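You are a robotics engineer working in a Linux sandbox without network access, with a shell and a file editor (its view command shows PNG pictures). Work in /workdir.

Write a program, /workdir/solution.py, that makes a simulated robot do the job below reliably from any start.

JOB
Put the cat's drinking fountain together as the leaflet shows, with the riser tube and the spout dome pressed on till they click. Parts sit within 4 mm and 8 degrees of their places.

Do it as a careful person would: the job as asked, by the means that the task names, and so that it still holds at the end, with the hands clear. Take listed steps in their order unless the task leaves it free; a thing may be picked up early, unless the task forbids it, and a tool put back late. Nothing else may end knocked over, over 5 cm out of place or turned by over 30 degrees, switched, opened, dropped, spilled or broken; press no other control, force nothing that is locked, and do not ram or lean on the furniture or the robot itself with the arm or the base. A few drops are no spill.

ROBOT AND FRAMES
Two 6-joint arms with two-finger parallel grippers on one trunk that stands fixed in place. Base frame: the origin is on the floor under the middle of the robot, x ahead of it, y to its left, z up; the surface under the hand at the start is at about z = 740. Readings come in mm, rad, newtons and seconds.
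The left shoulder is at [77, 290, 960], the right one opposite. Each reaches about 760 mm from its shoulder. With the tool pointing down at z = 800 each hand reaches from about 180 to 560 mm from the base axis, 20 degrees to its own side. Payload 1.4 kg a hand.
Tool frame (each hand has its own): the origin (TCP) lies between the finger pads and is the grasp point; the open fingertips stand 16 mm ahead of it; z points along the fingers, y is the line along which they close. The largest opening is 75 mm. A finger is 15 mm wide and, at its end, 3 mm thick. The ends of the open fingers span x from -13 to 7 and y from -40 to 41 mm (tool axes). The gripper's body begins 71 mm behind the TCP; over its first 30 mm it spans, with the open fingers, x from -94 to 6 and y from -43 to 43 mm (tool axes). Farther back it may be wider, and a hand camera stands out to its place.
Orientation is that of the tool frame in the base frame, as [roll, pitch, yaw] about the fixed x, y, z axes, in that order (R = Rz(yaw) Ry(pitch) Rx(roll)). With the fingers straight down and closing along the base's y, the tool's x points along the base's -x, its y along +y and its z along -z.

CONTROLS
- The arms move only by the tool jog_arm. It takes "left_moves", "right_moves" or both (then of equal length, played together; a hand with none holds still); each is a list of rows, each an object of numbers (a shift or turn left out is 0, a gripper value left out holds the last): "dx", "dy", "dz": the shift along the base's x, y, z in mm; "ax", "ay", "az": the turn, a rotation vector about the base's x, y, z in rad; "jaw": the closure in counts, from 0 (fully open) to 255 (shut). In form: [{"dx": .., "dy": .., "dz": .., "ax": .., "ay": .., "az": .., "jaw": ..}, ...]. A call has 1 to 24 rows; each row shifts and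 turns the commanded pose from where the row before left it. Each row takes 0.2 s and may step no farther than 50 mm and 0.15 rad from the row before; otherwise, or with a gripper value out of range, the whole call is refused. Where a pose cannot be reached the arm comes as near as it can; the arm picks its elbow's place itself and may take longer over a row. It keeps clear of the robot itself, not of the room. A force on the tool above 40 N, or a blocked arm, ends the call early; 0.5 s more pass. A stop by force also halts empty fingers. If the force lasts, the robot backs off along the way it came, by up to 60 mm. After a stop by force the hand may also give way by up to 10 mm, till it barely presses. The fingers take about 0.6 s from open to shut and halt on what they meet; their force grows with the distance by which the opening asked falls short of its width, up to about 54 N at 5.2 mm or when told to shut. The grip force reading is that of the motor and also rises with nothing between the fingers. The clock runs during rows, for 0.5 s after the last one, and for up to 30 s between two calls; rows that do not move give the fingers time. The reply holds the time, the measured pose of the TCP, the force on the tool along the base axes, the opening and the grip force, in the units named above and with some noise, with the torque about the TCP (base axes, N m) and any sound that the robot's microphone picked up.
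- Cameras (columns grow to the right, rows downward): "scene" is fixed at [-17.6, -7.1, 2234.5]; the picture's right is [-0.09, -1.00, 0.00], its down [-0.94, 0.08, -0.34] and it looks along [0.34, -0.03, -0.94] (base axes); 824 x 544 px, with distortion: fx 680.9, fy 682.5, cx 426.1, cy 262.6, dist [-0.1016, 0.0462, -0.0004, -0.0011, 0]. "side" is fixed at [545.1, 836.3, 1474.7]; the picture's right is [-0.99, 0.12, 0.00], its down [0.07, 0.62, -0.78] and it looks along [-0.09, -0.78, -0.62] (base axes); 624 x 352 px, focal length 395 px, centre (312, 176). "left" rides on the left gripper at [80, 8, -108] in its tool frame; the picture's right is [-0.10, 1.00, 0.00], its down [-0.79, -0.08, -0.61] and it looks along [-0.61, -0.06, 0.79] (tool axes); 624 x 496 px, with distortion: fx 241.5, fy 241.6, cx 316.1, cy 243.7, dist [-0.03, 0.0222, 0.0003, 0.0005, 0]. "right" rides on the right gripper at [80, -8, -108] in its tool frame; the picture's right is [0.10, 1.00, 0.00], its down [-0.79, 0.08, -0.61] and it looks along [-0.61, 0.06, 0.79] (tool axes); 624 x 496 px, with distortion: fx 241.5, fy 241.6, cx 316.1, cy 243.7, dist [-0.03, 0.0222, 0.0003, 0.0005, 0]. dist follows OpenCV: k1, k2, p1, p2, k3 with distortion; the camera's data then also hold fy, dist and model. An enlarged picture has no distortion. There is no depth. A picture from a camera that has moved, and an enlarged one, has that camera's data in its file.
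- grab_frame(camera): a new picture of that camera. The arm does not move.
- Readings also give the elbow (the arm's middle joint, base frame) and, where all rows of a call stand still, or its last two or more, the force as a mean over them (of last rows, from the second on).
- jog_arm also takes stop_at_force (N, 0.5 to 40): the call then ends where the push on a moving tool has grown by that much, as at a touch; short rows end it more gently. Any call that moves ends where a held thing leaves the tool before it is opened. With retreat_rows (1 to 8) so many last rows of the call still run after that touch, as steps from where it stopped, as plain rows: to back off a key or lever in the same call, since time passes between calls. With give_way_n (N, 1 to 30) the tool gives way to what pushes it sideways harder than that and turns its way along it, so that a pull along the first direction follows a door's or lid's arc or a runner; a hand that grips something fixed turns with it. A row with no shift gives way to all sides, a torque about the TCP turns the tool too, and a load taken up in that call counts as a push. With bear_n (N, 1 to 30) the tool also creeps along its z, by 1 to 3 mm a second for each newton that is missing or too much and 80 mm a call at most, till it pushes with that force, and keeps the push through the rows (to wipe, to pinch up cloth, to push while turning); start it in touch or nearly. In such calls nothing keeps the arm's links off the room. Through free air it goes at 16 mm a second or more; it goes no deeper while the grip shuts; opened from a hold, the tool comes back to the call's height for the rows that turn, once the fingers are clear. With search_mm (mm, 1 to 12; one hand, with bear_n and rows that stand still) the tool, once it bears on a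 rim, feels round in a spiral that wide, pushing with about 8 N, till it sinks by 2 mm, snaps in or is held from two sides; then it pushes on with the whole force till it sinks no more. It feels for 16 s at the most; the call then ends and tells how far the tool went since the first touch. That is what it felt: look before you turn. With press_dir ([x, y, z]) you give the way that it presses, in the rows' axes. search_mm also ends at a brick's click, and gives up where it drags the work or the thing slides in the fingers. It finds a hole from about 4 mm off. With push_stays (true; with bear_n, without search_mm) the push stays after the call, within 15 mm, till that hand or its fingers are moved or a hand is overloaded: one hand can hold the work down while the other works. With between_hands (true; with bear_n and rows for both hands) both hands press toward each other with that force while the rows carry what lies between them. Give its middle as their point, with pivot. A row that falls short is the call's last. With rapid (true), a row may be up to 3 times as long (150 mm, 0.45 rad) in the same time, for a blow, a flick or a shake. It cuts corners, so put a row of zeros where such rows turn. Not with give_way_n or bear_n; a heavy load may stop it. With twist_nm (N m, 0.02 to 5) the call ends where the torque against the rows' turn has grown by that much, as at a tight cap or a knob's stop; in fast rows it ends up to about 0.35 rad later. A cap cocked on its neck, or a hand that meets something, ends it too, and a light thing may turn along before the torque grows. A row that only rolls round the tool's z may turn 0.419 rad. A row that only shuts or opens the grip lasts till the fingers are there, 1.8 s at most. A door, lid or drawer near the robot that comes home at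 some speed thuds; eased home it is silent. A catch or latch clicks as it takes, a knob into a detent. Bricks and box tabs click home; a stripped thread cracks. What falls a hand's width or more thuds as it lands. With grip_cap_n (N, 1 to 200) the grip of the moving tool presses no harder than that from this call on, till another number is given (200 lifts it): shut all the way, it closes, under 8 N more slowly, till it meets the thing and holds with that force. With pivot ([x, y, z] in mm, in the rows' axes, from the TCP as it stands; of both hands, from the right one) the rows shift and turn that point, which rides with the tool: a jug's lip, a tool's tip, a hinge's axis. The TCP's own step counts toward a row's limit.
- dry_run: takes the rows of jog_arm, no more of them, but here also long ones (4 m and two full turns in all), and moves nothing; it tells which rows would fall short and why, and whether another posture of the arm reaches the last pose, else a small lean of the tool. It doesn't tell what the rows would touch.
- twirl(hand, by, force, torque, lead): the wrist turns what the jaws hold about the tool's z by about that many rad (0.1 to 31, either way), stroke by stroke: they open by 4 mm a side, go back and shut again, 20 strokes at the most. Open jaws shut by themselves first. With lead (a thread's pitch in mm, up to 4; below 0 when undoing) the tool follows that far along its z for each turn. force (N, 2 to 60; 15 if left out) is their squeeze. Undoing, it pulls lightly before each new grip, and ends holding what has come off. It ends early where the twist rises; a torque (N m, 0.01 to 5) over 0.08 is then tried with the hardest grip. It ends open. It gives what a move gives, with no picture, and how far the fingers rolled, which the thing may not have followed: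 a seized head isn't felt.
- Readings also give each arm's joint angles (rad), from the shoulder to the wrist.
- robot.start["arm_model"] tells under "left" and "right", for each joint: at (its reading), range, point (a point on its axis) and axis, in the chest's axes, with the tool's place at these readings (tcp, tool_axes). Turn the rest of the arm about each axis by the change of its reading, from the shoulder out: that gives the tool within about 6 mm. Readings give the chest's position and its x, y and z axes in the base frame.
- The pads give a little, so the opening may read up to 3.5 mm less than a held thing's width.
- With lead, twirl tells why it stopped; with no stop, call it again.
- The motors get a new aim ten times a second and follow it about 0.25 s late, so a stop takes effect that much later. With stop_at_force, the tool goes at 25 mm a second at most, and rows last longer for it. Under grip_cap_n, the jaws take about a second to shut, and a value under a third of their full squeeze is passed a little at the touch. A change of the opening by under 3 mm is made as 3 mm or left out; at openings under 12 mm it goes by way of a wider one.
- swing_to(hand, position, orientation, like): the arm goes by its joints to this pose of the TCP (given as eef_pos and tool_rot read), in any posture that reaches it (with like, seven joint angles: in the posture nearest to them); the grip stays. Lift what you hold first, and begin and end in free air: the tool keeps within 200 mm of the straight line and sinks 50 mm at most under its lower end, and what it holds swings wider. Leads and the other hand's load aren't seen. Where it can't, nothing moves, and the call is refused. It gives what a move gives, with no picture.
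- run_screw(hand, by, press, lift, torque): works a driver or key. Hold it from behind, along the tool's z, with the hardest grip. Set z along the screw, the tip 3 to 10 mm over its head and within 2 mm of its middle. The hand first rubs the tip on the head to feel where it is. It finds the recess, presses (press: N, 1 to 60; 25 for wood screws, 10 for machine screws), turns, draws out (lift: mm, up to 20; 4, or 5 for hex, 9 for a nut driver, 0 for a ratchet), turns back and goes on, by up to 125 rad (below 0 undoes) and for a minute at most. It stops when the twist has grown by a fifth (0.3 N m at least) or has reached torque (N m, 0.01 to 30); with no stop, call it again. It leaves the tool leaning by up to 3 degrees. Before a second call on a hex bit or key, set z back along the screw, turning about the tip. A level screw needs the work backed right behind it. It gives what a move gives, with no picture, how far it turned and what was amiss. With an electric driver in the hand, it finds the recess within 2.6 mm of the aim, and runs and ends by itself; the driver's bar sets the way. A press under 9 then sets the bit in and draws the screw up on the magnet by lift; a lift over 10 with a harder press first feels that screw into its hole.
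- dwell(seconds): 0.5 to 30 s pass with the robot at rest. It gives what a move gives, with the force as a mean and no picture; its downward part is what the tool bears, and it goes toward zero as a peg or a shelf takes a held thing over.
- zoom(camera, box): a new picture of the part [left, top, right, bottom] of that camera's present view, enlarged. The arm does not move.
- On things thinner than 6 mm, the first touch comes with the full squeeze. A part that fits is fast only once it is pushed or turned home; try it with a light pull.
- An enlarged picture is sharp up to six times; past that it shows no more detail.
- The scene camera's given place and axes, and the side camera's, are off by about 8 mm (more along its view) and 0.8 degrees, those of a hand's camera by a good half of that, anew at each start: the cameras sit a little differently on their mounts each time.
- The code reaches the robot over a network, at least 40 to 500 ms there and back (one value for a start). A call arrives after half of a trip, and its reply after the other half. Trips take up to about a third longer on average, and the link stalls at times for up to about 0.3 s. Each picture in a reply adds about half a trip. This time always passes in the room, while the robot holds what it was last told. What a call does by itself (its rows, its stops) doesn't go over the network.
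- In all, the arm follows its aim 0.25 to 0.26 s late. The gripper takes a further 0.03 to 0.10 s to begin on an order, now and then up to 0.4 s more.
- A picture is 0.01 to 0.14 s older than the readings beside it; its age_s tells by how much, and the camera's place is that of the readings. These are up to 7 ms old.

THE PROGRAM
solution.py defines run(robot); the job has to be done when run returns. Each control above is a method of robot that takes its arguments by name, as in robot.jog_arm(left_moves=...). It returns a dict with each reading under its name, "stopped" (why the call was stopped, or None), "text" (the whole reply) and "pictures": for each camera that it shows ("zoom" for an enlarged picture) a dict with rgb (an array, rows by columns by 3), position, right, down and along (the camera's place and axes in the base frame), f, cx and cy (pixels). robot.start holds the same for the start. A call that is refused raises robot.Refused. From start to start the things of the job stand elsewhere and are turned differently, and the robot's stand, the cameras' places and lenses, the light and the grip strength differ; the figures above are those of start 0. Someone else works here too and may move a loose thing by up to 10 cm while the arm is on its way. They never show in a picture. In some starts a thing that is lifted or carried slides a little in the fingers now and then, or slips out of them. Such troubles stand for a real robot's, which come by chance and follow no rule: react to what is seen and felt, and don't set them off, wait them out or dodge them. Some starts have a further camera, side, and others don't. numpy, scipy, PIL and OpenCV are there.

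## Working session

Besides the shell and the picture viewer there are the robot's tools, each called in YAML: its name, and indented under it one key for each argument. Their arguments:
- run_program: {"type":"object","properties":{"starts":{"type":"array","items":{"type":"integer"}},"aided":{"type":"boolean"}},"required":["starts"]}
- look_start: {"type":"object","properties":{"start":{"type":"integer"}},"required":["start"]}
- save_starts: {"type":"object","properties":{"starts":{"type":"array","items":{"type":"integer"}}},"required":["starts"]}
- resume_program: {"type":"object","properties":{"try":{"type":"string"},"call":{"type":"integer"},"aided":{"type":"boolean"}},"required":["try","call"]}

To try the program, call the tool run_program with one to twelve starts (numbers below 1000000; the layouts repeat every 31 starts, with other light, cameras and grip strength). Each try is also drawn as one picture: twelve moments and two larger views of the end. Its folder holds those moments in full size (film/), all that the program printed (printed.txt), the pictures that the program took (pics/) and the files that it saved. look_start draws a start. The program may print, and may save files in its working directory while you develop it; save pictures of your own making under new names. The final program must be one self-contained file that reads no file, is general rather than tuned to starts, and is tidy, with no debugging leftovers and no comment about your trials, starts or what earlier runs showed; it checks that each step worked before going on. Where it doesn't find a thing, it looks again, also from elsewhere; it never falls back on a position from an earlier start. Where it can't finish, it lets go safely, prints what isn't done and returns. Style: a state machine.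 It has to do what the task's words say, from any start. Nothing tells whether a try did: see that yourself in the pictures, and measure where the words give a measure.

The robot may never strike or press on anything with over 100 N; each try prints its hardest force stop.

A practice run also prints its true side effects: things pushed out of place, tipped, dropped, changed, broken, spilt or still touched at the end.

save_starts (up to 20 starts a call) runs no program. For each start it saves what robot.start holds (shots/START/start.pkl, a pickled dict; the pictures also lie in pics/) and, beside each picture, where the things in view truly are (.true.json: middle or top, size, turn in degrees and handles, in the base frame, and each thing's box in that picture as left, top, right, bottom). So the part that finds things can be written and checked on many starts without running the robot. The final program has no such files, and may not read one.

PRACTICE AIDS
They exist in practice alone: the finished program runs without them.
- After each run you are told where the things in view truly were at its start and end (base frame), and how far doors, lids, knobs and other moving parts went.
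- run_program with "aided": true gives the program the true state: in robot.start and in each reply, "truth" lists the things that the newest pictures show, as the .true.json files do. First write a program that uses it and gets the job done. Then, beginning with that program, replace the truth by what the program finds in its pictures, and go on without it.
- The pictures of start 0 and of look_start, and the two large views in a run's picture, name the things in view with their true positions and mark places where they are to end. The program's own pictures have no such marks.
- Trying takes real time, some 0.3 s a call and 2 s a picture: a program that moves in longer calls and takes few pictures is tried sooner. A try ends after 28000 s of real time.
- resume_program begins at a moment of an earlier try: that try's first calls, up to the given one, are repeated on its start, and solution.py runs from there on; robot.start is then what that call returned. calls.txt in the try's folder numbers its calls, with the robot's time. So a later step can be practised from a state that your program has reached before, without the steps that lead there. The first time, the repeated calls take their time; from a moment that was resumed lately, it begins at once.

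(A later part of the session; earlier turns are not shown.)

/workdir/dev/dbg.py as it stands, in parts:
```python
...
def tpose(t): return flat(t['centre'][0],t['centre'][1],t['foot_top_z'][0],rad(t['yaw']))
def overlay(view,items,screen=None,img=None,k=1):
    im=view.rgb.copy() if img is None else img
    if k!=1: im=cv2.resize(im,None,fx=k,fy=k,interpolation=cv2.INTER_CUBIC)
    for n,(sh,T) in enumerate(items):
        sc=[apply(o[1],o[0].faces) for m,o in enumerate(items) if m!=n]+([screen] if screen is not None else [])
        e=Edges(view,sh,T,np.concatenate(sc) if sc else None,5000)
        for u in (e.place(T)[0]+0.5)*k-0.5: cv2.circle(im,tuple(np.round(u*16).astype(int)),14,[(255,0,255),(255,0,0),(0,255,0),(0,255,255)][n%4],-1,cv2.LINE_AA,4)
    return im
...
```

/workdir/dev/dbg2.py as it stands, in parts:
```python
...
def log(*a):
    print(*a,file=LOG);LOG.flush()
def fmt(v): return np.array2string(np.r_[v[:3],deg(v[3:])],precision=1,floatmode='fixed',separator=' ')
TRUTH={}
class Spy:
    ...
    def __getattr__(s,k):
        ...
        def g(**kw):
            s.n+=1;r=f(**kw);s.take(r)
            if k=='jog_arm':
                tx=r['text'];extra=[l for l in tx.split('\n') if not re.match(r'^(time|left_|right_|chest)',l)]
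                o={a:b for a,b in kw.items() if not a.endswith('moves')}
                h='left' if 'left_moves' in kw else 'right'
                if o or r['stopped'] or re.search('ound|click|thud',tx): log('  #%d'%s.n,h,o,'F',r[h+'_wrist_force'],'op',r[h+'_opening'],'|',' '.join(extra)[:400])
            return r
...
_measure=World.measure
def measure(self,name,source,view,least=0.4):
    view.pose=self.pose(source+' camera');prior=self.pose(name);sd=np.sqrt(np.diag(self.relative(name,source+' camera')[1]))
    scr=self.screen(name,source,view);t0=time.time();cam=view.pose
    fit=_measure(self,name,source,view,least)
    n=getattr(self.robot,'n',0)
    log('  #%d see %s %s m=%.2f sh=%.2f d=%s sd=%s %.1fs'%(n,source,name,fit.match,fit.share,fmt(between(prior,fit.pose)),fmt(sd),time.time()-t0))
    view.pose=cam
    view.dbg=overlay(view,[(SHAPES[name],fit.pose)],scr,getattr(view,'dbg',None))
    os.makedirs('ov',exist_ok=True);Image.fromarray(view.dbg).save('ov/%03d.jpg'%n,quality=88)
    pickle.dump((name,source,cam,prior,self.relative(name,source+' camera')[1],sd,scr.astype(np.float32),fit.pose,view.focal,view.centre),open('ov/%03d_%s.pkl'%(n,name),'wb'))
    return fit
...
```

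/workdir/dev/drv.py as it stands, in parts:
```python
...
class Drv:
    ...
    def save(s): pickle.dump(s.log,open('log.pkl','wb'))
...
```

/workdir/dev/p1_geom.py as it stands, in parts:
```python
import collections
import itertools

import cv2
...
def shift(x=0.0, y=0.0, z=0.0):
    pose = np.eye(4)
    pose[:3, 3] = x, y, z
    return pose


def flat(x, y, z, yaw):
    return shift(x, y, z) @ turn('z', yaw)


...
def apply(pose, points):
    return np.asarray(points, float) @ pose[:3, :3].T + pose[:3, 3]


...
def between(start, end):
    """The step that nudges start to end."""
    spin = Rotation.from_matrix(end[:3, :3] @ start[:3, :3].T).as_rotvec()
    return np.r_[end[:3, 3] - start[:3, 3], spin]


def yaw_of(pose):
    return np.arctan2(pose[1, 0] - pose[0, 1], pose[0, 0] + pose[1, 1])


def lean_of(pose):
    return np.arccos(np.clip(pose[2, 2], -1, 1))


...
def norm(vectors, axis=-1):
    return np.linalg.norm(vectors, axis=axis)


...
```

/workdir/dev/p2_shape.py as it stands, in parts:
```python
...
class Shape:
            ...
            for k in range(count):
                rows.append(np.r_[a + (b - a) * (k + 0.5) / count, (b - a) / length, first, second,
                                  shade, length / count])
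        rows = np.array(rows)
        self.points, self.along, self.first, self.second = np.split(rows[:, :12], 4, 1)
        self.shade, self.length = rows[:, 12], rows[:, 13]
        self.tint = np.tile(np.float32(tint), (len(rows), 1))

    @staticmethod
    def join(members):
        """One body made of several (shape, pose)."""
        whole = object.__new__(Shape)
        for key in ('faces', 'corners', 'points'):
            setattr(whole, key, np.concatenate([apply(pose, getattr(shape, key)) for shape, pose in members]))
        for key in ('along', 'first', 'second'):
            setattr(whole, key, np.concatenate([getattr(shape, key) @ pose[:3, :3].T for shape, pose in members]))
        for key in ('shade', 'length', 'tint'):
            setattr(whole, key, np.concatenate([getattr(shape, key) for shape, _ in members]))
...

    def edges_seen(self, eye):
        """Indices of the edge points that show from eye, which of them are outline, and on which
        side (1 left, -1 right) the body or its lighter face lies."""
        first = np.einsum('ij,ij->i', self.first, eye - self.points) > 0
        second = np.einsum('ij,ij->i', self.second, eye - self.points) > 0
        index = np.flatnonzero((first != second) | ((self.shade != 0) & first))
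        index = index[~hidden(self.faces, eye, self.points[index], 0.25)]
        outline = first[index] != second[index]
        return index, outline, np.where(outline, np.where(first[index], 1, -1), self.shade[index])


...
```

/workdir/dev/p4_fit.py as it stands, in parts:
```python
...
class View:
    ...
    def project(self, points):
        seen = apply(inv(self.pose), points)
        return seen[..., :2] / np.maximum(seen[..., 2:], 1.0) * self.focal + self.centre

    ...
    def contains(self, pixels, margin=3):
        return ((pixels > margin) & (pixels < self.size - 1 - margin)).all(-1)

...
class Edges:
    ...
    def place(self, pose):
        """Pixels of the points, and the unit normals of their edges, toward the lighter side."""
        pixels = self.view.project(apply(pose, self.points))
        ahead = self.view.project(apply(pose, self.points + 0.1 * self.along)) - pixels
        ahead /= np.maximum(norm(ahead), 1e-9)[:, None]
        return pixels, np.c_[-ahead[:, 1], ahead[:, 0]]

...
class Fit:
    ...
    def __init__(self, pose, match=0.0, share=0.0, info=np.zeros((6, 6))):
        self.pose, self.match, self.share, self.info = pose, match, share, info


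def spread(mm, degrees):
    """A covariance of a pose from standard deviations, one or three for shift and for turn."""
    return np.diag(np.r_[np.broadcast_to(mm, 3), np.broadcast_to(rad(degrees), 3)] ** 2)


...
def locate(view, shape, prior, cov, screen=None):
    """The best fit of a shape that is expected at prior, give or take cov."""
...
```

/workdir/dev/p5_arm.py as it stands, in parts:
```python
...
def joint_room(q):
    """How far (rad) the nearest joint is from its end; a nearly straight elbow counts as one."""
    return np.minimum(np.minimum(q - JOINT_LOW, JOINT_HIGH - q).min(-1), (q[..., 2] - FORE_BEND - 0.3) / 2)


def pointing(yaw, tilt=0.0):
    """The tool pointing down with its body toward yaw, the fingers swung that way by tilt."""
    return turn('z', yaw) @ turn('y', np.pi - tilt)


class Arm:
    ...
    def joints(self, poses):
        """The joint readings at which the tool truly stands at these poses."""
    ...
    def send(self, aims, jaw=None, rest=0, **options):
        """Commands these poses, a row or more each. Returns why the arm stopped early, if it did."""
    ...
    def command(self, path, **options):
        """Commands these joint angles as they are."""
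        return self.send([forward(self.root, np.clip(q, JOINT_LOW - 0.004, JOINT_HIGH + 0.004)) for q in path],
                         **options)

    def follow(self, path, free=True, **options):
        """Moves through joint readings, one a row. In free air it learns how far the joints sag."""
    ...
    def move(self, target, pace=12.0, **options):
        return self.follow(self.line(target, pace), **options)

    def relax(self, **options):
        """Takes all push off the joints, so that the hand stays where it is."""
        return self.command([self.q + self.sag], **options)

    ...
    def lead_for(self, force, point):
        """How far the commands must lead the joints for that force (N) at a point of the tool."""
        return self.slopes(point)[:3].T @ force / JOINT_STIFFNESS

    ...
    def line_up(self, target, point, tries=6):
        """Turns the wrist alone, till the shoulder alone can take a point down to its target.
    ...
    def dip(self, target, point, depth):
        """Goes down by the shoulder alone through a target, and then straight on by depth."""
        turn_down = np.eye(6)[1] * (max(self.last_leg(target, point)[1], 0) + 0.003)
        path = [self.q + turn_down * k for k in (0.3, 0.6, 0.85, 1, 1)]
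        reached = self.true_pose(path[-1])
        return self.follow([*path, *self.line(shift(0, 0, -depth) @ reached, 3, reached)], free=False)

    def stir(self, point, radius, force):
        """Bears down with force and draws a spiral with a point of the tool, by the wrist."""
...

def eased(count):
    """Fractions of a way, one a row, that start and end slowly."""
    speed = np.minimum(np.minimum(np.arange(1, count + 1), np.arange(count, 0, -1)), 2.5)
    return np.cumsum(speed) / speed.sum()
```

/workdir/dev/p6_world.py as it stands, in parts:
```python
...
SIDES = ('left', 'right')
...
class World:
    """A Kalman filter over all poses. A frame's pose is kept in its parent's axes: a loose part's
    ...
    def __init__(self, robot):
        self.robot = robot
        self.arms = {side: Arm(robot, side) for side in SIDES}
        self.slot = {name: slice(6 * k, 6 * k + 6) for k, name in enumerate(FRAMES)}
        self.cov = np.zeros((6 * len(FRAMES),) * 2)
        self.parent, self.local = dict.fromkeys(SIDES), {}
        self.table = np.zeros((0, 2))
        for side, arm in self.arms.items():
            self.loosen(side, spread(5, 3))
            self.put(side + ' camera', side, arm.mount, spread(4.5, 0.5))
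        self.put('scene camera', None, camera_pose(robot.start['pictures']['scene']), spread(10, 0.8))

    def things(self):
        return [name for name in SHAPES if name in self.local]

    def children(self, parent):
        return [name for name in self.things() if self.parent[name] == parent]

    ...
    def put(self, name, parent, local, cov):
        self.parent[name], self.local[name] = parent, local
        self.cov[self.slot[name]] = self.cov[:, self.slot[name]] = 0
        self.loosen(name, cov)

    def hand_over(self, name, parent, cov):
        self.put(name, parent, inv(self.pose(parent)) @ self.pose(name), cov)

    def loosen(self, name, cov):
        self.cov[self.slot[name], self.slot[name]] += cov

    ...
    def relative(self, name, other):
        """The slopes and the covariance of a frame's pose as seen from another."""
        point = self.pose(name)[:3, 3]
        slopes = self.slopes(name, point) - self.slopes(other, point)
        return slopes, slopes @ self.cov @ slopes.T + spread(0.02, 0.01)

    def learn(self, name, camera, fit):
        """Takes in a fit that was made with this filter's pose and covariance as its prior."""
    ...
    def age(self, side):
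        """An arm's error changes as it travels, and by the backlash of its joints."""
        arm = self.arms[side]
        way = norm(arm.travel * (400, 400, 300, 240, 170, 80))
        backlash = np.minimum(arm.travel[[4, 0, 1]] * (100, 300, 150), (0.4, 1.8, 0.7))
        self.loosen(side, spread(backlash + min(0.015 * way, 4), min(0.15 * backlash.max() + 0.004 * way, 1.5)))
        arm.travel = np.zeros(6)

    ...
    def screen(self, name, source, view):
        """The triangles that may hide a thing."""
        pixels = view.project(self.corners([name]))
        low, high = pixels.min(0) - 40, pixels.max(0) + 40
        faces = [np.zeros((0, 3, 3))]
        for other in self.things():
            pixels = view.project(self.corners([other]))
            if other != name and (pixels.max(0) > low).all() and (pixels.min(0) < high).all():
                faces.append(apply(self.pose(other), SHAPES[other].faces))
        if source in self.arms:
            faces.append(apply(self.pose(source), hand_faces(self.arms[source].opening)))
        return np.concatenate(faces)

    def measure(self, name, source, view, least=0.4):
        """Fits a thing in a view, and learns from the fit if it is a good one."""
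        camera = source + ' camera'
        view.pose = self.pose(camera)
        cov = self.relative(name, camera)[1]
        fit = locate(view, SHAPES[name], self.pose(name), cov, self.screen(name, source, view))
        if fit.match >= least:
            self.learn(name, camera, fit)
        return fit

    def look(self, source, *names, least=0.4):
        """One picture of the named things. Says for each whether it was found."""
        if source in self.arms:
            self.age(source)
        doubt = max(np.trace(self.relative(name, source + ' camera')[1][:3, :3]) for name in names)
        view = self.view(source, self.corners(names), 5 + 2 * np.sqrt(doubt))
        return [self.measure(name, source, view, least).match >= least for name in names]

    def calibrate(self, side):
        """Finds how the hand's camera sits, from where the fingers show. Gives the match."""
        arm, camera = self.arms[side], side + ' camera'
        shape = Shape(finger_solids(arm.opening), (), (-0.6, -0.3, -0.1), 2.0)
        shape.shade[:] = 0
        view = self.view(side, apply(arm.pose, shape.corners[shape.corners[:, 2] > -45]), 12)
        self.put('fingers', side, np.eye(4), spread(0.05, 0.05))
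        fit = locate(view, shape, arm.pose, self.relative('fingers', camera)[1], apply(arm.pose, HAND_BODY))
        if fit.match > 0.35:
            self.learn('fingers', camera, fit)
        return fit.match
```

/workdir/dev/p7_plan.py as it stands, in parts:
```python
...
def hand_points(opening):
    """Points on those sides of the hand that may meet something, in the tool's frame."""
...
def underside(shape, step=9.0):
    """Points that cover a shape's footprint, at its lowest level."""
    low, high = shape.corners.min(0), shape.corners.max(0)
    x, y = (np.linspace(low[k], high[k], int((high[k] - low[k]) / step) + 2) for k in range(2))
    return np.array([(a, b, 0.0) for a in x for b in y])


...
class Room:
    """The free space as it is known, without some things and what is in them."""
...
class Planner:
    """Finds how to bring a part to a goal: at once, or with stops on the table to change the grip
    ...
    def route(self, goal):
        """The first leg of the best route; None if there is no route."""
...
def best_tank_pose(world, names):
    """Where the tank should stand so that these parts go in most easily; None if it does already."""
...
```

```bash
cd /workdir; python - <<'E'
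p='dev/p6_world.py';s=open(p).read()
a=s.index("    def look(self");b=s.index("    def calibrate")
s=s[:a]+'''    def look(self, source, names, others=(), margin=5.0):
        """One picture of the named things, in which the others are fitted too, as far as they show.
        Gives the names of all that were found."""
        if source in self.arms:
            self.age(source)
        doubt = max(np.trace(self.relative(name, source + ' camera')[1][:3, :3]) for name in names)
        view = self.view(source, self.corners(names), margin + 2 * np.sqrt(doubt))
        shown = [name for name in (*others, *names) if view.contains(view.project(self.corners([name]))).any()]
        return {name for name in shown if self.measure(name, source, view).is_good}

'''+s[b:]
s=s.replace("def measure(self, name, source, view, least=0.4):","def measure(self, name, source, view):")
s=s.replace("        if fit.match >= least:\n            self.learn(name","        if fit.is_good:\n            self.learn(name")
open(p,'w').write(s)
p='dev/p4_fit.py';s=open(p).read()
s=s.replace("""self.info = pose, match, share, info
""","""self.info = pose, match, share, info
        self.is_good = match >= 0.4 and share >= 0.12
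""")
open(p,'w').write(s)
p='dev/dbg2.py';s=open(p).read()
s=s.replace("def measure(self,name,source,view,least=0.4):","def measure(self,name,source,view):").replace("_measure(self,name,source,view,least)","_measure(self,name,source,view)")
open(p,'w').write(s)
E
cat > dev/p9_job.py <<'E'
# ---------------------------------------------------------------- the job

# How high above its place each part meets the openings that it has to pass.
ENTRIES = {'pump': (9.5,), 'foam': (9.5,), 'cover': (9.5,), 'riser': (12,), 'deck': (68, 31),
           'filter': (5.3,), 'plate': (43, 6), 'dome': (14,)}
# The point of a part that has to be right at an opening, where it is not the part's origin.
GUIDES = {'deck': (0, AXIS_Y, 0), 'plate': (0, AXIS_Y, 0)}
PRESSED = ('riser', 'dome')
SQUEEZE = {'foam': 12}
MOST_TRIES = 10


class Setback(Exception):
    """Something went otherwise than planned."""


class Job:
    """The state machine. Each state is a method that returns the name of the next state."""

    def __init__(self, robot):
        self.world = World(robot)
        self.arms = self.world.arms
        self.fitted, self.tries = [], collections.Counter()
        self.name = self.goal = self.leg = self.arm = None
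        self.tank_is_set = False

    def run(self, state='prepare'):
        while state:
            try:
                state = getattr(self, state)()
            except Setback as setback:
                print(f'{self.name}: {setback}')
                state = 'recover'

    # ------------------------------------------------------------ helpers

    def guard(self, stopped):
        if stopped:
            raise Setback(stopped)

    def travel(self, arm, target, **options):
        """Takes a hand, with what it holds, round all things to a pose."""
        held = self.world.children(arm.side)
        points = [hand_points(max(arm.opening, options.get('jaw', 0)))]
        points += [apply(self.world.local[name], underside(SHAPES[name])) for name in held]
        path = Room(self.world, held).way(arm, target, np.concatenate(points))
        if path is None:
            raise Setback('no clear way')
        self.guard(arm.follow(path, **options))

    def park(self, arm):
        pose = shift(235, arm.sign * 385, 1020) @ pointing(arm.sign * 0.5)
        if norm(arm.miss(pose)[:3]) > 40:
            self.travel(arm, pose)

    def rise(self, height):
        """Lifts the working hand straight up, as far as it reaches."""
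        arm = self.arm
        targets = [shift(0, 0, height * k) @ arm.pose for k in (1, 0.8, 0.6, 0.4, 0.2)]
        self.guard(arm.move(next((pose for pose in targets if joint_room(arm.joints(pose)) > 0), targets[-1])))

    def tool_for(self, pose, above=0.0):
        return shift(0, 0, above) @ pose @ inv(self.world.local[self.name])

    def seat(self):
        """Where the part in hand belongs, by what is known of the tank and of what guides the part."""
        world = self.world
        seat = world.pose('tank') @ self.place
        if self.name == 'riser':
            axis = apply(world.pose('pump'), (0, 8, 40))
        elif self.name in ('deck', 'plate', 'dome'):
            axis = apply(world.pose('riser'), (0, 0, 85))
        else:
            return seat
        return shift(*(axis - apply(seat, GUIDES.get(self.name, (0, 0, 0))))[:2]) @ seat

    def height(self):
        """How high the part's highest lower corner stands above its place."""
        corners = apply(self.world.pose(self.name), underside(SHAPES[self.name], 999))
        return apply(inv(self.seat()), corners)[:, 2].max()

    def look_at_work(self, margin=30):
        found = self.world.look(self.arm.side, [self.name], ['tank', *self.fitted], margin)
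        if self.name not in found:
            raise Setback('not seen in the hand')
        return found

    # ------------------------------------------------------------ states

    def prepare(self):
        for side, arm in self.arms.items():
            for opening in (WIDEST, 30):
                arm.send([], jaw=opening, rest=3)
                self.world.calibrate(side)
        return 'survey'

    def choose(self):
        left = [name for name in PLACES if name not in self.fitted]
        if not left:
            return 'finish'
        pose = None if self.tank_is_set else best_tank_pose(self.world, left)
        self.tank_is_set = pose is None
        self.name, self.goal = (left[0], None) if pose is None else ('tank', pose)
        return 'plan'

    def plan(self):
        self.tries[self.name] += 1
        if self.tries[self.name] > MOST_TRIES:
            return 'finish'
        goal = self.world.pose('tank') @ PLACES[self.name] if self.goal is None else self.goal
        self.leg = Planner(self.world, self.name).route(goal)
        if self.leg is None:
            return 'finish'
        self.arm = self.arms[self.leg.side]
        self.place = inv(self.world.pose('tank')) @ self.leg.target
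        return 'carry' if self.world.parent[self.name] in SIDES else 'take'

    def take(self):
        world, arm, name, leg = self.world, self.arm, self.name, self.leg
        for other in self.arms.values():
            if other is not arm:
                self.park(other)
        top = SHAPES[name].corners[:, 2].max() - leg.take[2, 3] + TIP
        self.travel(arm, shift(0, 0, top + 35) @ world.pose(name) @ leg.take, jaw=min(leg.width + OPEN_TO_TAKE, WIDEST))
        for above in (top + 8, 0):
            if name not in world.look(arm.side, [name]):
                raise Setback('not where it was')
            self.guard(arm.move(shift(0, 0, above) @ world.pose(name) @ leg.take, 8))
        miss = arm.miss(world.pose(name) @ leg.take)
        if miss[2] < -5:
            raise Setback('the fingers met something')
        self.guard(arm.relax(jaw=0, rest=5, grip_cap_n=SQUEEZE.get(name, 200)))
        if abs(arm.opening - leg.width + 1) > 4.5:
            raise Setback('the grip is wrong')
        local = inv(arm.pose) @ world.pose(name) @ leg.take @ inv(leg.grip)
        world.put(name, arm.side, shift(0, inv(leg.grip)[1, 3] - local[1, 3]) @ local, spread((2, 1.5, 2), 3))
        self.rise(35)
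        if name not in world.look(arm.side, [name]):
            raise Setback('not seen in the hand')
        return 'carry'

    def carry(self):
        if self.goal is None and self.leg.final:
            above = max(ENTRIES[self.name][0] + 25, 100 - self.place[2, 3])
            self.travel(self.arm, self.tool_for(self.seat(), above))
            self.look_at_work(120)
            return 'fit'
        self.travel(self.arm, self.tool_for(self.leg.target, 25))
        return 'set_down'

    def set_down(self):
        world, arm, name = self.world, self.arm, self.name
        world.look(arm.side, [name])
        self.guard(arm.move(self.tool_for(self.leg.target, -8), 6, free=False))
        self.let_go()
        pose = world.pose(name)
        world.put(name, None, flat(pose[0, 3], pose[1, 3], TABLE, yaw_of(pose)), spread((4, 4, 0.3), (0.2, 0.2, 3)))
        self.rise(50)
        if name not in world.look(arm.side, [name]):
            raise Setback('not where it was put')
        if self.leg.final:
            self.tank_is_set = True
            return 'choose'
        return 'plan'

    def let_go(self):
        self.arm.relax()
        self.arm.send([], jaw=min(self.leg.width + OPEN_TO_LEAVE, WIDEST), rest=2)

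    def fit(self):
        for entry in ENTRIES[self.name]:
            if not any(self.enter(entry) for _ in range(4)):
                raise Setback('does not go in')
        if self.name in PRESSED:
            return 'press'
        self.guard(self.arm.move(self.tool_for(self.seat(), -6), 5, free=False))
        return 'release'

    def enter(self, entry):
        """Lines the part up over an opening and lowers it. Says whether it went in."""
        world, arm, name = self.world, self.arm, self.name
        for _ in range(3):
            self.guard(arm.move(self.tool_for(self.seat(), entry + 6), 8))
            self.look_at_work()
            point = apply(world.local[name], GUIDES.get(name, (0, 0, 0)))
            miss = arm.miss(self.tool_for(self.seat(), entry + 6), point)
            if norm(miss[:3]) < 3.5 and norm(miss[3:]) < rad(2):
                break
        for _ in range(3):
            if not arm.line_up(self.tool_for(self.seat(), entry), point):
                break
            self.look_at_work()
        self.guard(arm.dip(self.tool_for(self.seat(), entry), point, 12))
        for stirred in (False, True):
            if stirred:
                self.guard(arm.stir(point, 3, 3))
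            world.loosen(name, spread(0.3, 0.5))
            self.look_at_work()
            if self.height() < entry - 3:
                return True
        self.guard(arm.move(self.tool_for(self.seat(), entry + 14), 8))
        return False

    def press(self):
        arm = self.arm
        point = apply(self.world.local[self.name], (0, 0, 0))
        arm.press(point, 36)
        self.look_at_work()
        return 'release'

    def release(self):
        world, name = self.world, self.name
        self.let_go()
        world.hand_over(name, 'tank', spread(1.2, 1.5))
        self.rise(max(TABLE + 135 - self.arm.pose[2, 3], 40))
        self.look_at_work(60)
        self.fitted.append(name)
        return 'choose'

    def recover(self):
        return 'finish'

    def finish(self):
        return None
E
python - <<'E'
p='/workdir/dev/p5_arm.py';s=open(p).read()
s=s.replace('''

def eased(count):''','''
    def press(self, point, most):
        """Presses straight down with a point of the tool, ever harder till something clicks.
        Says whether it did."""
        asked, clicked = np.zeros(3), False
        for force in range(6, most + 1, 3):
            asked += (0, 0, -3) if force > 6 else (0, 0, -6)
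            stopped = self.command([self.q + self.sag + self.lead_for(asked, point)], rest=2)
            clicked = 'click' in self.reply['text']
            if clicked or stopped:
                break
        self.command([self.q + self.sag + self.lead_for(asked * k, point) for k in (0.7, 0.4, 0.15)])
        return clicked


def eased(count):''')
open(p,'w').write(s)
E
cat > dev/dbg3.py <<'E'
"""Dev harness: state log, checkpoints, truth-based survey."""
def cmp_truth(w,name):
    t=TRUTH.get(name)
    if t is None or name not in w.local: return ''
    T=w.pose(name);return 'true c=%s yaw=%s tilt=%s z=%s | est %s yaw %.1f lean %.1f'%(t['centre'],t['yaw'],t.get('tilt'),t['foot_top_z'],T[:3,3].round(1),deg(yaw_of(T)),deg(lean_of(T)))
def truth_survey(self):
    w=self.world
    for k,t in TRUTH.items():
        if k in SHAPES: w.put(k,None,tpose(t),spread((3,3,.3),(.2,.2,.01 if k in('riser','dome') else 2)))
    w.table=w.corners(w.things())[:,:2]
    return 'choose'
def wrap_state(name):
    f=getattr(Job,name)
    def g(self):
        r=self.world.robot;self.world.robot=None
        for a in self.arms.values(): a.robot=None
        keep={s:a.reply for s,a in self.arms.items()}
        for a in self.arms.values(): a.reply={k:v for k,v in a.reply.items() if k!='pictures'}
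        os.makedirs('ck',exist_ok=True)
        def plain(o): return {k:(tuple(v) if k=='leg' and v is not None else v) for k,v in o.__dict__.items() if k not in('world','arms','arm','robot')}
        pickle.dump((name,r.n,plain(self),plain(self.world),{s:plain(a) for s,a in self.arms.items()},self.arm and self.arm.side,dict(TRUTH)),open('ck/%04d_%s.pkl'%(r.n,name),'wb'))
        self.world.robot=r
        for a in self.arms.values(): a.robot=r
        log('== #%d t=%.0f real=%.0f %s %s'%(r.n,r.t,time.time()-T0,name,self.name), cmp_truth(self.world,self.name) if name in('carry','choose','press','release','take') else '')
        if STOP and STOP(self,name): return None
        try: return f(self)
        except Setback as e: log('!! setback',e);raise
    setattr(Job,name,g)
def wrap_arm(name):
    f=getattr(Arm,name)
    def g(self,target,*a,**k):
        pt=a[0] if name in('line_up','dip') else (0,0,0)
        b=self.miss(target,pt) if name in('line_up','dip','move') else None
        n0=self.robot.n;r=f(self,target,*a,**k)
        log('  #%d %s %s'%(self.robot.n,name,self.side[0]),'' if b is None else '%s -> %s'%(fmt(b),fmt(self.miss(target,pt))),'F',self.force,'calls',self.robot.n-n0,r or '')
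        return r
    setattr(Arm,name,g)
for _n in('move','line_up','dip','stir','press'): wrap_arm(_n)
_enter=Job.enter
def enter(self,entry):
    r=_enter(self,entry);log('  enter',entry,r,'height %.1f'%self.height(),fmt(between(self.seat(),self.world.pose(self.name))));return r
Job.enter=enter
T0=time.time();STOP=None
STATES=[n for n in ('prepare','survey','choose','plan','take','carry','set_down','fit','press','release','check','recover','find','finish','inspect','push_home')]
def start_job(robot,ck=None,aided=False,stop=None):
    global STOP;STOP=stop
    if aided: Job.survey=truth_survey
    for n in STATES:
        if hasattr(Job,n): wrap_state(n)
    spy=Spy(robot)
    if ck is None:
        pickle.dump(robot.start,open('start.pkl','wb'))
        job=Job(spy);state='prepare'
    else:
        spy.start=pickle.load(open(os.path.dirname(ck)+'/../start.pkl','rb'));pickle.dump(spy.start,open('start.pkl','wb'))
        job=Job(spy);state,spy.n,j,w,arms,side,tr=pickle.load(open(ck,'rb'));TRUTH.update(tr)
        job.__dict__.update(j);job.world.__dict__.update(w)
        if job.leg: job.leg=Leg(*job.leg)
        for s in arms: job.arms[s].__dict__.update(arms[s])
        job.arm=job.arms.get(side)
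    try: job.run(state)
    except Exception:
        import traceback;log(traceback.format_exc());print(traceback.format_exc()[-600:])
    log('== end #%d t=%.0f real=%.0f'%(spy.n,spy.t,time.time()-T0),job.fitted)
    print('end',spy.n,'calls',job.fitted)
E
cat > solution.py <<'E'
for _f in('h','dbg2','dbg3'): exec(open('/workdir/dev/%s.py'%_f).read())
def run(robot):
    start_job(robot,aided=True,stop=lambda j,s:s=='choose' and 'foam' in j.fitted)
E
OMP_NUM_THREADS=1 python -c "exec(open('solution.py').read())"
```

```text
(no output)
```

run_program:
  starts: [18]
  aided: true

```text
start 18: the program ran to its end; ended at 77 s after 52 calls; force stops 0; side effects: cat foam is still touched; picture: runs/015_start18/film.png
truly, at the start (base frame, mm): fountain tank middle [418.0, 46.0, 782.0], turned -6.0 degrees; fountain pump middle [263.0, 89.0, 763.0], turned 64.0 degrees; foam block middle [401.0, 217.0, 755.0], turned -34.0 degrees; pump cover middle [507.0, 228.0, 760.0], turned -149.0 degrees; filter deck middle [420.0, 402.0, 752.0], turned -125.0 degrees; carbon filter middle [256.0, 244.0, 749.0], turned -164.0 degrees; drinking plate middle [450.0, -341.0, 754.0], turned -62.0 degrees; riser tube middle [256.0, -257.0, 790.0], turned -114.0 degrees; spout dome middle [414.0, -118.0, 757.0], turned 105.0 degrees; drying stand middle [240.0, -294.0, 753.0], turned -114.0 degrees
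truly, at the end (base frame, mm): fountain tank middle [418.0, 45.0, 782.0], turned -5.0 degrees; fountain pump middle [420.0, 72.0, 767.0], turned -6.0 degrees; foam block middle [401.0, 216.0, 789.0], turned -33.0 degrees; pump cover middle [507.0, 228.0, 760.0], turned -149.0 degrees; filter deck middle [420.0, 402.0, 752.0], turned -125.0 degrees; carbon filter middle [256.0, 244.0, 749.0], turned -164.0 degrees; drinking plate middle [450.0, -341.0, 754.0], turned -62.0 degrees; riser tube middle [256.0, -257.0, 790.0], turned -114.0 degrees; spout dome middle [414.0, -118.0, 757.0], turned 105.0 degrees; drying stand middle [240.0, -294.0, 753.0], turned -114.0 degrees; leaflet middle [714.0, -8.0, 873.0], turned -81.0 degrees
foam: not seen in the hand
end 52 calls ['pump']
```

```bash
cd /workdir/runs/015_start18; cut -c1-230 log.txt; head -5 calls.txt; tail -3 calls.txt; ls ov/*.jpg
```

```text
== #0 t=0 real=0 prepare None 
== #8 t=7 real=14 survey None 
== #8 t=7 real=14 choose None 
== #8 t=7 real=16 plan pump 
== #8 t=7 real=16 take pump true c=[263.0, 89.0, 763.0] yaw=64.0 tilt=0 z=[740.0, 786.0] | est [263.  89. 740.] yaw 64.0 lean 0.0
  #11 see right pump m=0.82 sh=1.00 d=[-1.2 -2.1  2.0 -1.6 -1.5  1.8] sd=[9.8 9.5 6.9 3.4 3.4 3.9] 0.2s
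  #12 move r [ -2.1   2.5 -24.6  -1.3  -1.8   1.9] -> [ 0.9  0.9  0.9  0.1 -0.2 -0.2] F [ 1.8  0.6 -0.1] calls 1 
  #13 see right pump m=0.70 sh=0.82 d=[ 1.7 -0.8  0.2 -0.0 -0.2 -0.0] sd=[2.0 1.4 1.4 0.5 0.5 0.5] 0.2s
  #14 move r [  2.8   0.6 -37.9  -0.1  -0.4  -0.2] -> [-0.9 -0.2 -0.6 -0.1  0.2  0.1] F [ 0.3 -0.4  0.6] calls 1 
  #15 right {'grip_cap_n': 200} F [0.4, -0.2, 0.0] op 43.4 | right joints allow a turn about the tool's z of: [3.84, -0.349]
  #16 move r [ 0.0  0.0 35.0  0.0  0.0  0.0] -> [ 0.8  0.9  4.2  0.2 -0.2 -0.1] F [ 0.3  0.1 -1.7] calls 1 
  #17 see right pump m=0.76 sh=0.87 d=[ 1.7 -1.0  0.4  0.6  1.3 -0.4] sd=[1.9 1.6 2.0 3.0 3.0 3.0] 0.2s
== #17 t=25 real=41 carry pump true c=[263.0, 89.0, 793.0] yaw=64.0 tilt=0 z=[770.0, 816.0] | est [263.6  87.4 771.2] yaw 64.1 lean 1.6
  #19 see right tank m=0.84 sh=0.64 d=[ 1.3 -0.8 -1.8  0.8  1.5 -0.4] sd=[6.8 6.7 4.2 1.2 1.2 2.9] 0.2s
  #19 see right pump m=0.81 sh=0.87 d=[-0.0  0.1  0.0  0.1 -0.0  0.0] sd=[0.2 0.2 0.2 0.4 0.3 0.3] 0.0s
== #19 t=31 real=53 fit pump 
  #20 move r [  5.9  -1.2 -82.1   1.2   1.3  -0.0] -> [ 0.6  0.8 -0.8  0.4 -0.2 -0.1] F [-0.5  0.2 -0.5] calls 1 
  #21 see right tank m=0.60 sh=0.31 d=[-0.3  1.1  0.1 -0.0  0.2  0.1] sd=[2.5 2.5 2.0 0.6 0.7 0.6] 0.1s
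  #21 see right pump m=0.76 sh=0.87 d=[-0.0  0.2 -0.1  0.4  0.0  0.1] sd=[0.2 0.2 0.2 0.3 0.2 0.3] 0.0s
  #27 line_up r [ 0.8  2.2 -6.5  0.0  0.0 -0.1] -> [-1.0 -1.1 -6.6 -0.5  0.6 -0.1] F [ 0.  -0.7 -1.1] calls 6 True
  #28 see right tank m=0.64 sh=0.29 d=[-0.5  0.9  0.2 -0.1  0.0  0.1] sd=[1.5 1.5 0.9 0.5 0.4 0.3] 0.1s
  #28 see right pump m=0.76 sh=0.87 d=[-0.0  0.1 -0.1  0.2  0.0  0.0] sd=[0.1 0.2 0.1 0.3 0.2 0.2] 0.1s
  #33 line_up r [-1.7 -0.3 -6.2 -0.8  0.6  0.0] -> [-0.1 -0.3 -0.5 -0.9  0.7 -0.1] F [0.6 1.3 1. ] calls 5 True
  #34 see right tank m=0.66 sh=0.31 d=[-0.3  0.4  0.3 -0.1 -0.1  0.1] sd=[1.5 1.5 1.0 0.4 0.4 0.4] 0.1s
  #34 see right pump m=0.74 sh=0.87 d=[-0.0  0.0 -0.0  0.1  0.0  0.0] sd=[0.1 0.2 0.1 0.2 0.2 0.2] 0.1s
  #34 line_up r [-0.2  0.1 -0.3 -1.1  0.7 -0.1] -> [-0.2  0.1 -0.3 -1.1  0.7 -0.1] F [0.6 1.3 1. ] calls 0 
  #35 dip r [-0.2  0.1 -0.3 -1.1  0.7 -0.1] -> [-0.1 -0.4  0.8 -1.1  0.6 -0.1] F [ 0.3 -0.2  6.8] calls 1 
  #36 see right tank m=0.64 sh=0.31 d=[-0.5  0.2 -1.0  0.1  0.0  0.0] sd=[0.2 0.3 0.6 0.3 0.2 0.2] 0.1s
  #36 see right pump m=0.73 sh=0.87 d=[-0.0  0.1 -0.0  0.1 -0.0  0.1] sd=[0.3 0.3 0.3 0.5 0.5 0.5] 0.1s
  #37 stir r  F [ 1.2  0.7 -0.2] calls 1 
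  #38 see right tank m=0.67 sh=0.26 d=[-0.8 -0.7  0.0  0.1 -0.0  0.3] sd=[0.5 0.6 0.8 0.2 0.2 0.2] 0.1s
  #38 see right pump m=0.73 sh=0.78 d=[-0.1  0.0 -0.1 -0.1  0.0  0.1] sd=[0.3 0.4 0.3 0.6 0.6 0.6] 0.1s
  enter 9.5 True height 1.2 [-0.9  0.3  0.9  1.1 -0.2  0.3]
  #39 move r [ 1.0  0.3 -6.8 -1.1  0.2 -0.3] -> [ 0.8 -0.6 -6.6 -0.2 -0.0  0.2] F [-1.1 -0.8  1.2] calls 1 
== #39 t=56 real=101 release pump true c=[420.0, 72.0, 767.0] yaw=-6.0 tilt=0 z=[744.0, 790.0] | est [421.3  74.1 743.6] yaw -6.5 lean 0.2
  #42 move r [ 0.0  0.0 99.4  0.0  0.0  0.0] -> [-2.0  0.4  1.0 -0.3  0.3 -0.0] F [-1.  -0.7 -0.6] calls 1 
  #43 see right tank m=0.78 sh=0.48 d=[ 0.4 -1.1  1.1 -0.0 -0.0  0.1] sd=[3.5 3.5 2.6 0.8 0.8 0.8] 0.2s
  #43 see right pump m=0.72 sh=0.92 d=[ 0.0  0.1 -1.5  1.3  0.1 -0.3] sd=[1.2 1.2 1.2 1.5 1.5 1.5] 0.1s
== #43 t=61 real=109 choose pump true c=[420.0, 72.0, 767.0] yaw=-6.0 tilt=0 z=[744.0, 790.0] | est [421.5  74.7 742.6] yaw -6.7 lean 1.7
== #43 t=61 real=109 plan foam 
== #43 t=61 real=109 take foam true c=[401.0, 217.0, 755.0] yaw=-34.0 tilt=0 z=[740.0, 770.0] | est [401. 217. 740.] yaw -34.0 lean 0.0
  #46 see left foam m=0.70 sh=1.00 d=[ 3.9 -6.0  0.2 -1.5 -2.8  2.7] sd=[8.7 9.4 6.9 3.4 3.4 3.9] 0.3s
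  #47 move l [  2.4  -3.9 -24.5  -1.5  -3.5   2.3] -> [-0.3  1.2  1.1 -0.1 -0.2  0.1] F [0.  0.5 0.3] calls 1 
  #48 see left foam m=0.56 sh=1.00 d=[-0.1  0.8  0.1 -0.1  0.1 -0.3] sd=[1.4 2.5 1.5 0.6 0.7 0.6] 0.1s
  #49 move l [ -0.4   2.1 -24.3  -0.3  -0.2  -0.2] -> [ 0.1 -0.5  0.8 -0.1 -0.2  0.1] F [0.8 0.4 0.1] calls 1 
  #50 left {'grip_cap_n': 12} F [2.0, 0.1, -0.5] op 40.9 | left joints allow a turn about the tool's z of: [3.491, -0.698]
  #51 move l [ 0.0  0.0 35.0  0.0  0.0  0.0] -> [-0.2  1.4 -0.4 -0.1  0.3  0.2] F [-0.1 -0.4 -1.4] calls 1 
  #52 see left foam m=0.23 sh=0.57 d=[ 1.4  2.1 -0.9  0.9  0.0  0.5] sd=[1.7 1.9 2.0 3.0 3.0 3.0] 0.2s
!! setback not seen in the hand
== #52 t=76 real=134 recover foam 
== #52 t=76 real=134 finish foam 
== end #52 t=76 real=134 ['pump']
1 1.3 s jog_arm
2 1.5 s zoom
3 3.6 s jog_arm
4 3.8 s zoom
5 5.2 s jog_arm
50 74.7 s jog_arm
51 76.3 s jog_arm
52 76.5 s zoom
ov/011.jpg
ov/013.jpg
ov/017.jpg
ov/019.jpg
ov/021.jpg
ov/028.jpg
ov/034.jpg
ov/036.jpg
ov/038.jpg
ov/043.jpg
ov/046.jpg
ov/048.jpg
ov/052.jpg
```

```bash
cd /workdir; cat dev/mont.py; cat > dev/ov.py <<'E'
import sys,glob
from PIL import Image,ImageDraw
run=glob.glob('/workdir/runs/%s*'%sys.argv[1])[0];ns=sys.argv[2:]
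cols=min(3,len(ns)) if len(ns)!=4 else 2;rows=(len(ns)+cols-1)//cols
W=Image.new('RGB',(cols*624,rows*496))
for k,n in enumerate(ns):
    im=Image.open('%s/ov/%03d.jpg'%(run,int(n))) if n.isdigit() else Image.open(glob.glob(run+'/'+n)[0])
    im.thumbnail((624,496));ImageDraw.Draw(im).text((4,4),n,fill=(255,255,0));W.paste(im,((k%cols)*624,(k//cols)*496))
W.save('/tmp/m.png')
E
python dev/ov.py 015 34 38 43 46 48 52
```

```text
import sys
from PIL import Image, ImageDraw
def mont(files,out,cols=3,w=600,labels=None):
    ims=[Image.open(f).convert('RGB') if isinstance(f,str) else Image.fromarray(f) for f in files]
    ims=[i.resize((w,int(i.height*w/i.width)),Image.LANCZOS) for i in ims]
    h=max(i.height for i in ims)
    rows=(len(ims)+cols-1)//cols
    M=Image.new('RGB',(cols*w,rows*h))
    d=ImageDraw.Draw(M)
    for k,i in enumerate(ims):
        M.paste(i,((k%cols)*w,(k//cols)*h))
        lab=labels[k] if labels else (files[k][-32:] if isinstance(files[k],str) else str(k))
        d.text(((k%cols)*w+3,(k//cols)*h+3),lab,fill=(255,0,0))
    M.save(out)
if __name__=='__main__':
    mont(sys.argv[4:],sys.argv[1],int(sys.argv[2]),int(sys.argv[3]))
```

View /tmp/m.png

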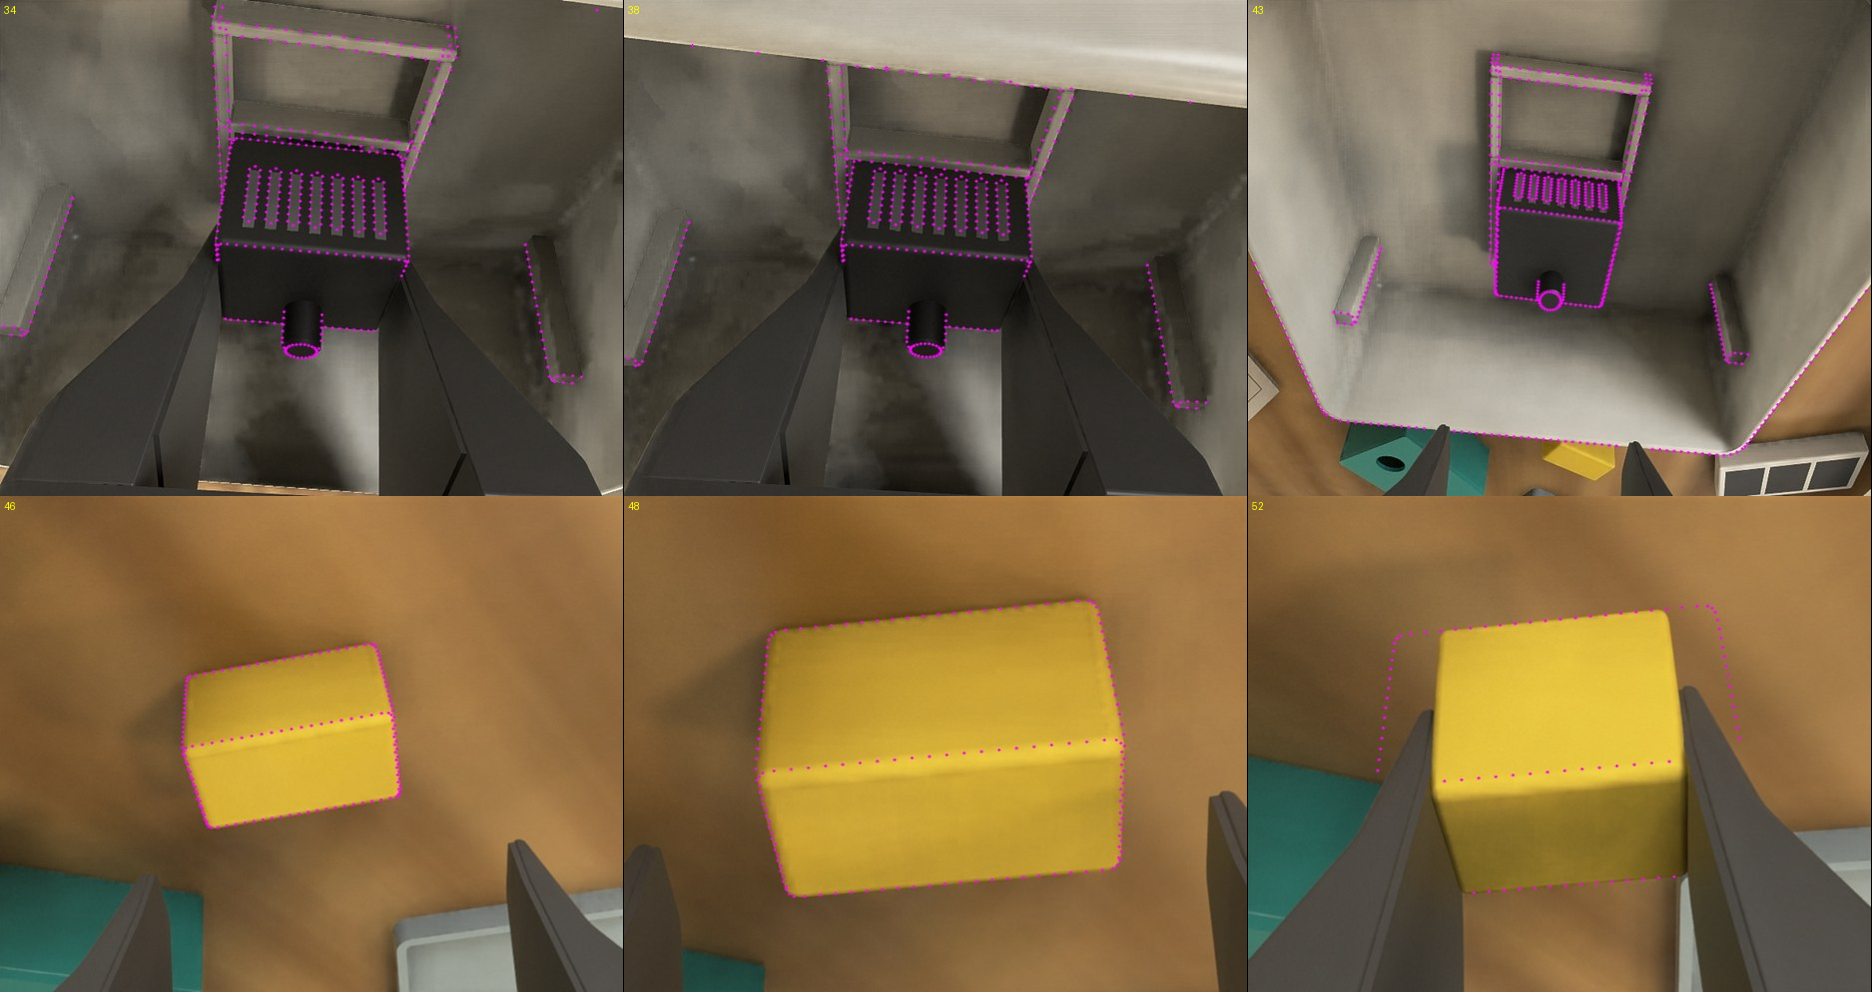

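```bash
cd /workdir; python - <<'E'
p='dev/p2_shape.py';s=open(p).read()
a=s.index("    @staticmethod\n    def join");b=s.index("    def edges_seen")
s=s[:a]+'''    def squashed(self, scale):
        """A copy of a block that is scaled along its axes."""
        block = copy.copy(self)
        block.faces, block.corners, block.points = self.faces * scale, self.corners * scale, self.points * scale
        return block

'''+s[b:]
open(p,'w').write(s)
p='dev/p1_geom.py';s=open(p).read()
s=s.replace("import collections\n","import collections\nimport copy\n");open(p,'w').write(s)
p='dev/p6_world.py';s=open(p).read()
s=s.replace("        self.table = np.zeros((0, 2))\n","        self.shapes, self.table = dict(SHAPES), np.zeros((0, 2))\n")
s=s.replace("fit = locate(view, SHAPES[name],","fit = locate(view, self.shapes[name],").replace("faces.append(apply(self.pose(other), SHAPES[other].faces))","faces.append(apply(self.pose(other), self.shapes[other].faces))")
open(p,'w').write(s)
p='dev/dbg2.py';s=open(p).read()
s=s.replace("overlay(view,[(SHAPES[name],fit.pose)]","overlay(view,[(self.shapes[name],fit.pose)]")
s=s.replace("""if o or r['stopped'] or re.search('ound|click|thud',tx): log('  #%d'%s.n,h,o,'F',r[h+'_wrist_force'],'op',r[h+'_opening'],'|',' '.join(extra)[:400])""",
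"""extra=[l for l in extra if 'joints allow' not in l]
                if o or r['stopped'] or re.search('ound|click|thud',tx) or 'jaw' in kw[h+'_moves'][0]: log('  #%d'%s.n,h,o,'F',r[h+'_wrist_force'],'op',r[h+'_opening'],r[h+'_finger_force'],'|',' '.join(extra)[:400])""")
open(p,'w').write(s)
p='dev/dbg3.py';s=open(p).read()
s=s.replace("if k not in('world','arms','arm','robot')}","if k not in('world','arms','arm','robot','shapes')}")
s+='''
_command=Arm.command
JL=open('joints.txt','w') if os.path.exists('../../dev') else sys.stdout
def command(self,path,**k):
    q0=self.q.copy();r=_command(self,path,**k);f=lambda v:np.array2string(v*1000,precision=0,floatmode='fixed',separator=' ').replace('.','')
    print('#%d'%self.robot.n,self.side[0],sys._getframe(1).f_code.co_name,len(path),'lead',f(path[-1]-q0),'moved',f(self.q-q0),'lag',f(path[-1]-self.q),'sag',f(self.sag),'F',self.force,'op',self.opening,file=JL);JL.flush()
    return r
Arm.command=command
'''
open(p,'w').write(s)
p='dev/p9_job.py';s=open(p).read()
s=s.replace("SQUEEZE = {'foam': 12}\n","")
s=s.replace("""        self.guard(arm.relax(jaw=0, rest=5, grip_cap_n=SQUEEZE.get(name, 200)))
        if abs(arm.opening - leg.width + 1) > 4.5:
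            raise Setback('the grip is wrong')
""","""        self.guard(arm.relax(jaw=0.8 * leg.width if name == 'foam' else 0, rest=5))
        if name == 'foam':
            world.shapes[name] = SHAPES[name].squashed(1 + np.abs(leg.grip[:3, 1]) * (arm.opening / leg.width - 1))
        elif abs(arm.opening - leg.width + 1) > 4.5:
            raise Setback('the grip is wrong')
""")
s=s.replace("""WIDEST), rest=2)
""","""WIDEST), rest=2)
        self.world.shapes[self.name] = SHAPES[self.name]
""")
open(p,'w').write(s)
E
cat > solution.py <<'E'
for _f in('h','dbg2','dbg3'): exec(open('/workdir/dev/%s.py'%_f).read())
def run(robot):
    start_job(robot,aided=True,ck='/workdir/runs/015_start18/ck/0043_choose.pkl')
E
ls runs/015_start18/ck
```

```text
0000_prepare.pkl
0008_choose.pkl
0008_plan.pkl
0008_survey.pkl
0008_take.pkl
0017_carry.pkl
0019_fit.pkl
0039_release.pkl
0043_choose.pkl
0043_plan.pkl
0043_take.pkl
0052_finish.pkl
0052_recover.pkl
```

resume_program:
  try: "015_start18"
  call: 43
  aided: true

```text
start 18: the program ran to its end; ended at 228 s after 102 calls; force stops 0; side effects: cat tray is still touched; picture: runs/016_start18/film.png
truly, at the start (base frame, mm): fountain tank middle [418.0, 46.0, 782.0], turned -6.0 degrees; fountain pump middle [263.0, 89.0, 763.0], turned 64.0 degrees; foam block middle [401.0, 217.0, 755.0], turned -34.0 degrees; pump cover middle [507.0, 228.0, 760.0], turned -149.0 degrees; filter deck middle [420.0, 402.0, 752.0], turned -125.0 degrees; carbon filter middle [256.0, 244.0, 749.0], turned -164.0 degrees; drinking plate middle [450.0, -341.0, 754.0], turned -62.0 degrees; riser tube middle [256.0, -257.0, 790.0], turned -114.0 degrees; spout dome middle [414.0, -118.0, 757.0], turned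 105.0 degrees; drying stand middle [240.0, -294.0, 753.0], turned -114.0 degrees
truly, at the end (base frame, mm): fountain tank middle [418.0, 45.0, 782.0], turned -5.0 degrees; fountain pump middle [421.0, 73.0, 767.0], turned -5.0 degrees; foam block middle [417.0, 40.0, 759.0], turned 175.0 degrees; pump cover middle [419.0, 59.0, 764.0], turned -5.0 degrees; filter deck middle [423.0, 56.0, 892.0], turned -6.0 degrees; carbon filter middle [256.0, 244.0, 749.0], turned -164.0 degrees; drinking plate middle [450.0, -341.0, 754.0], turned -62.0 degrees; riser tube middle [421.0, 81.0, 821.0], turned -5.0 degrees; spout dome middle [414.0, -118.0, 757.0], turned 105.0 degrees; drying stand middle [240.0, -293.0, 753.0], turned -114.0 degrees; leaflet middle [714.0, -8.0, 873.0], turned -81.0 degrees
deck: not seen in the hand
end 145 calls ['pump', 'foam', 'cover', 'riser']
```

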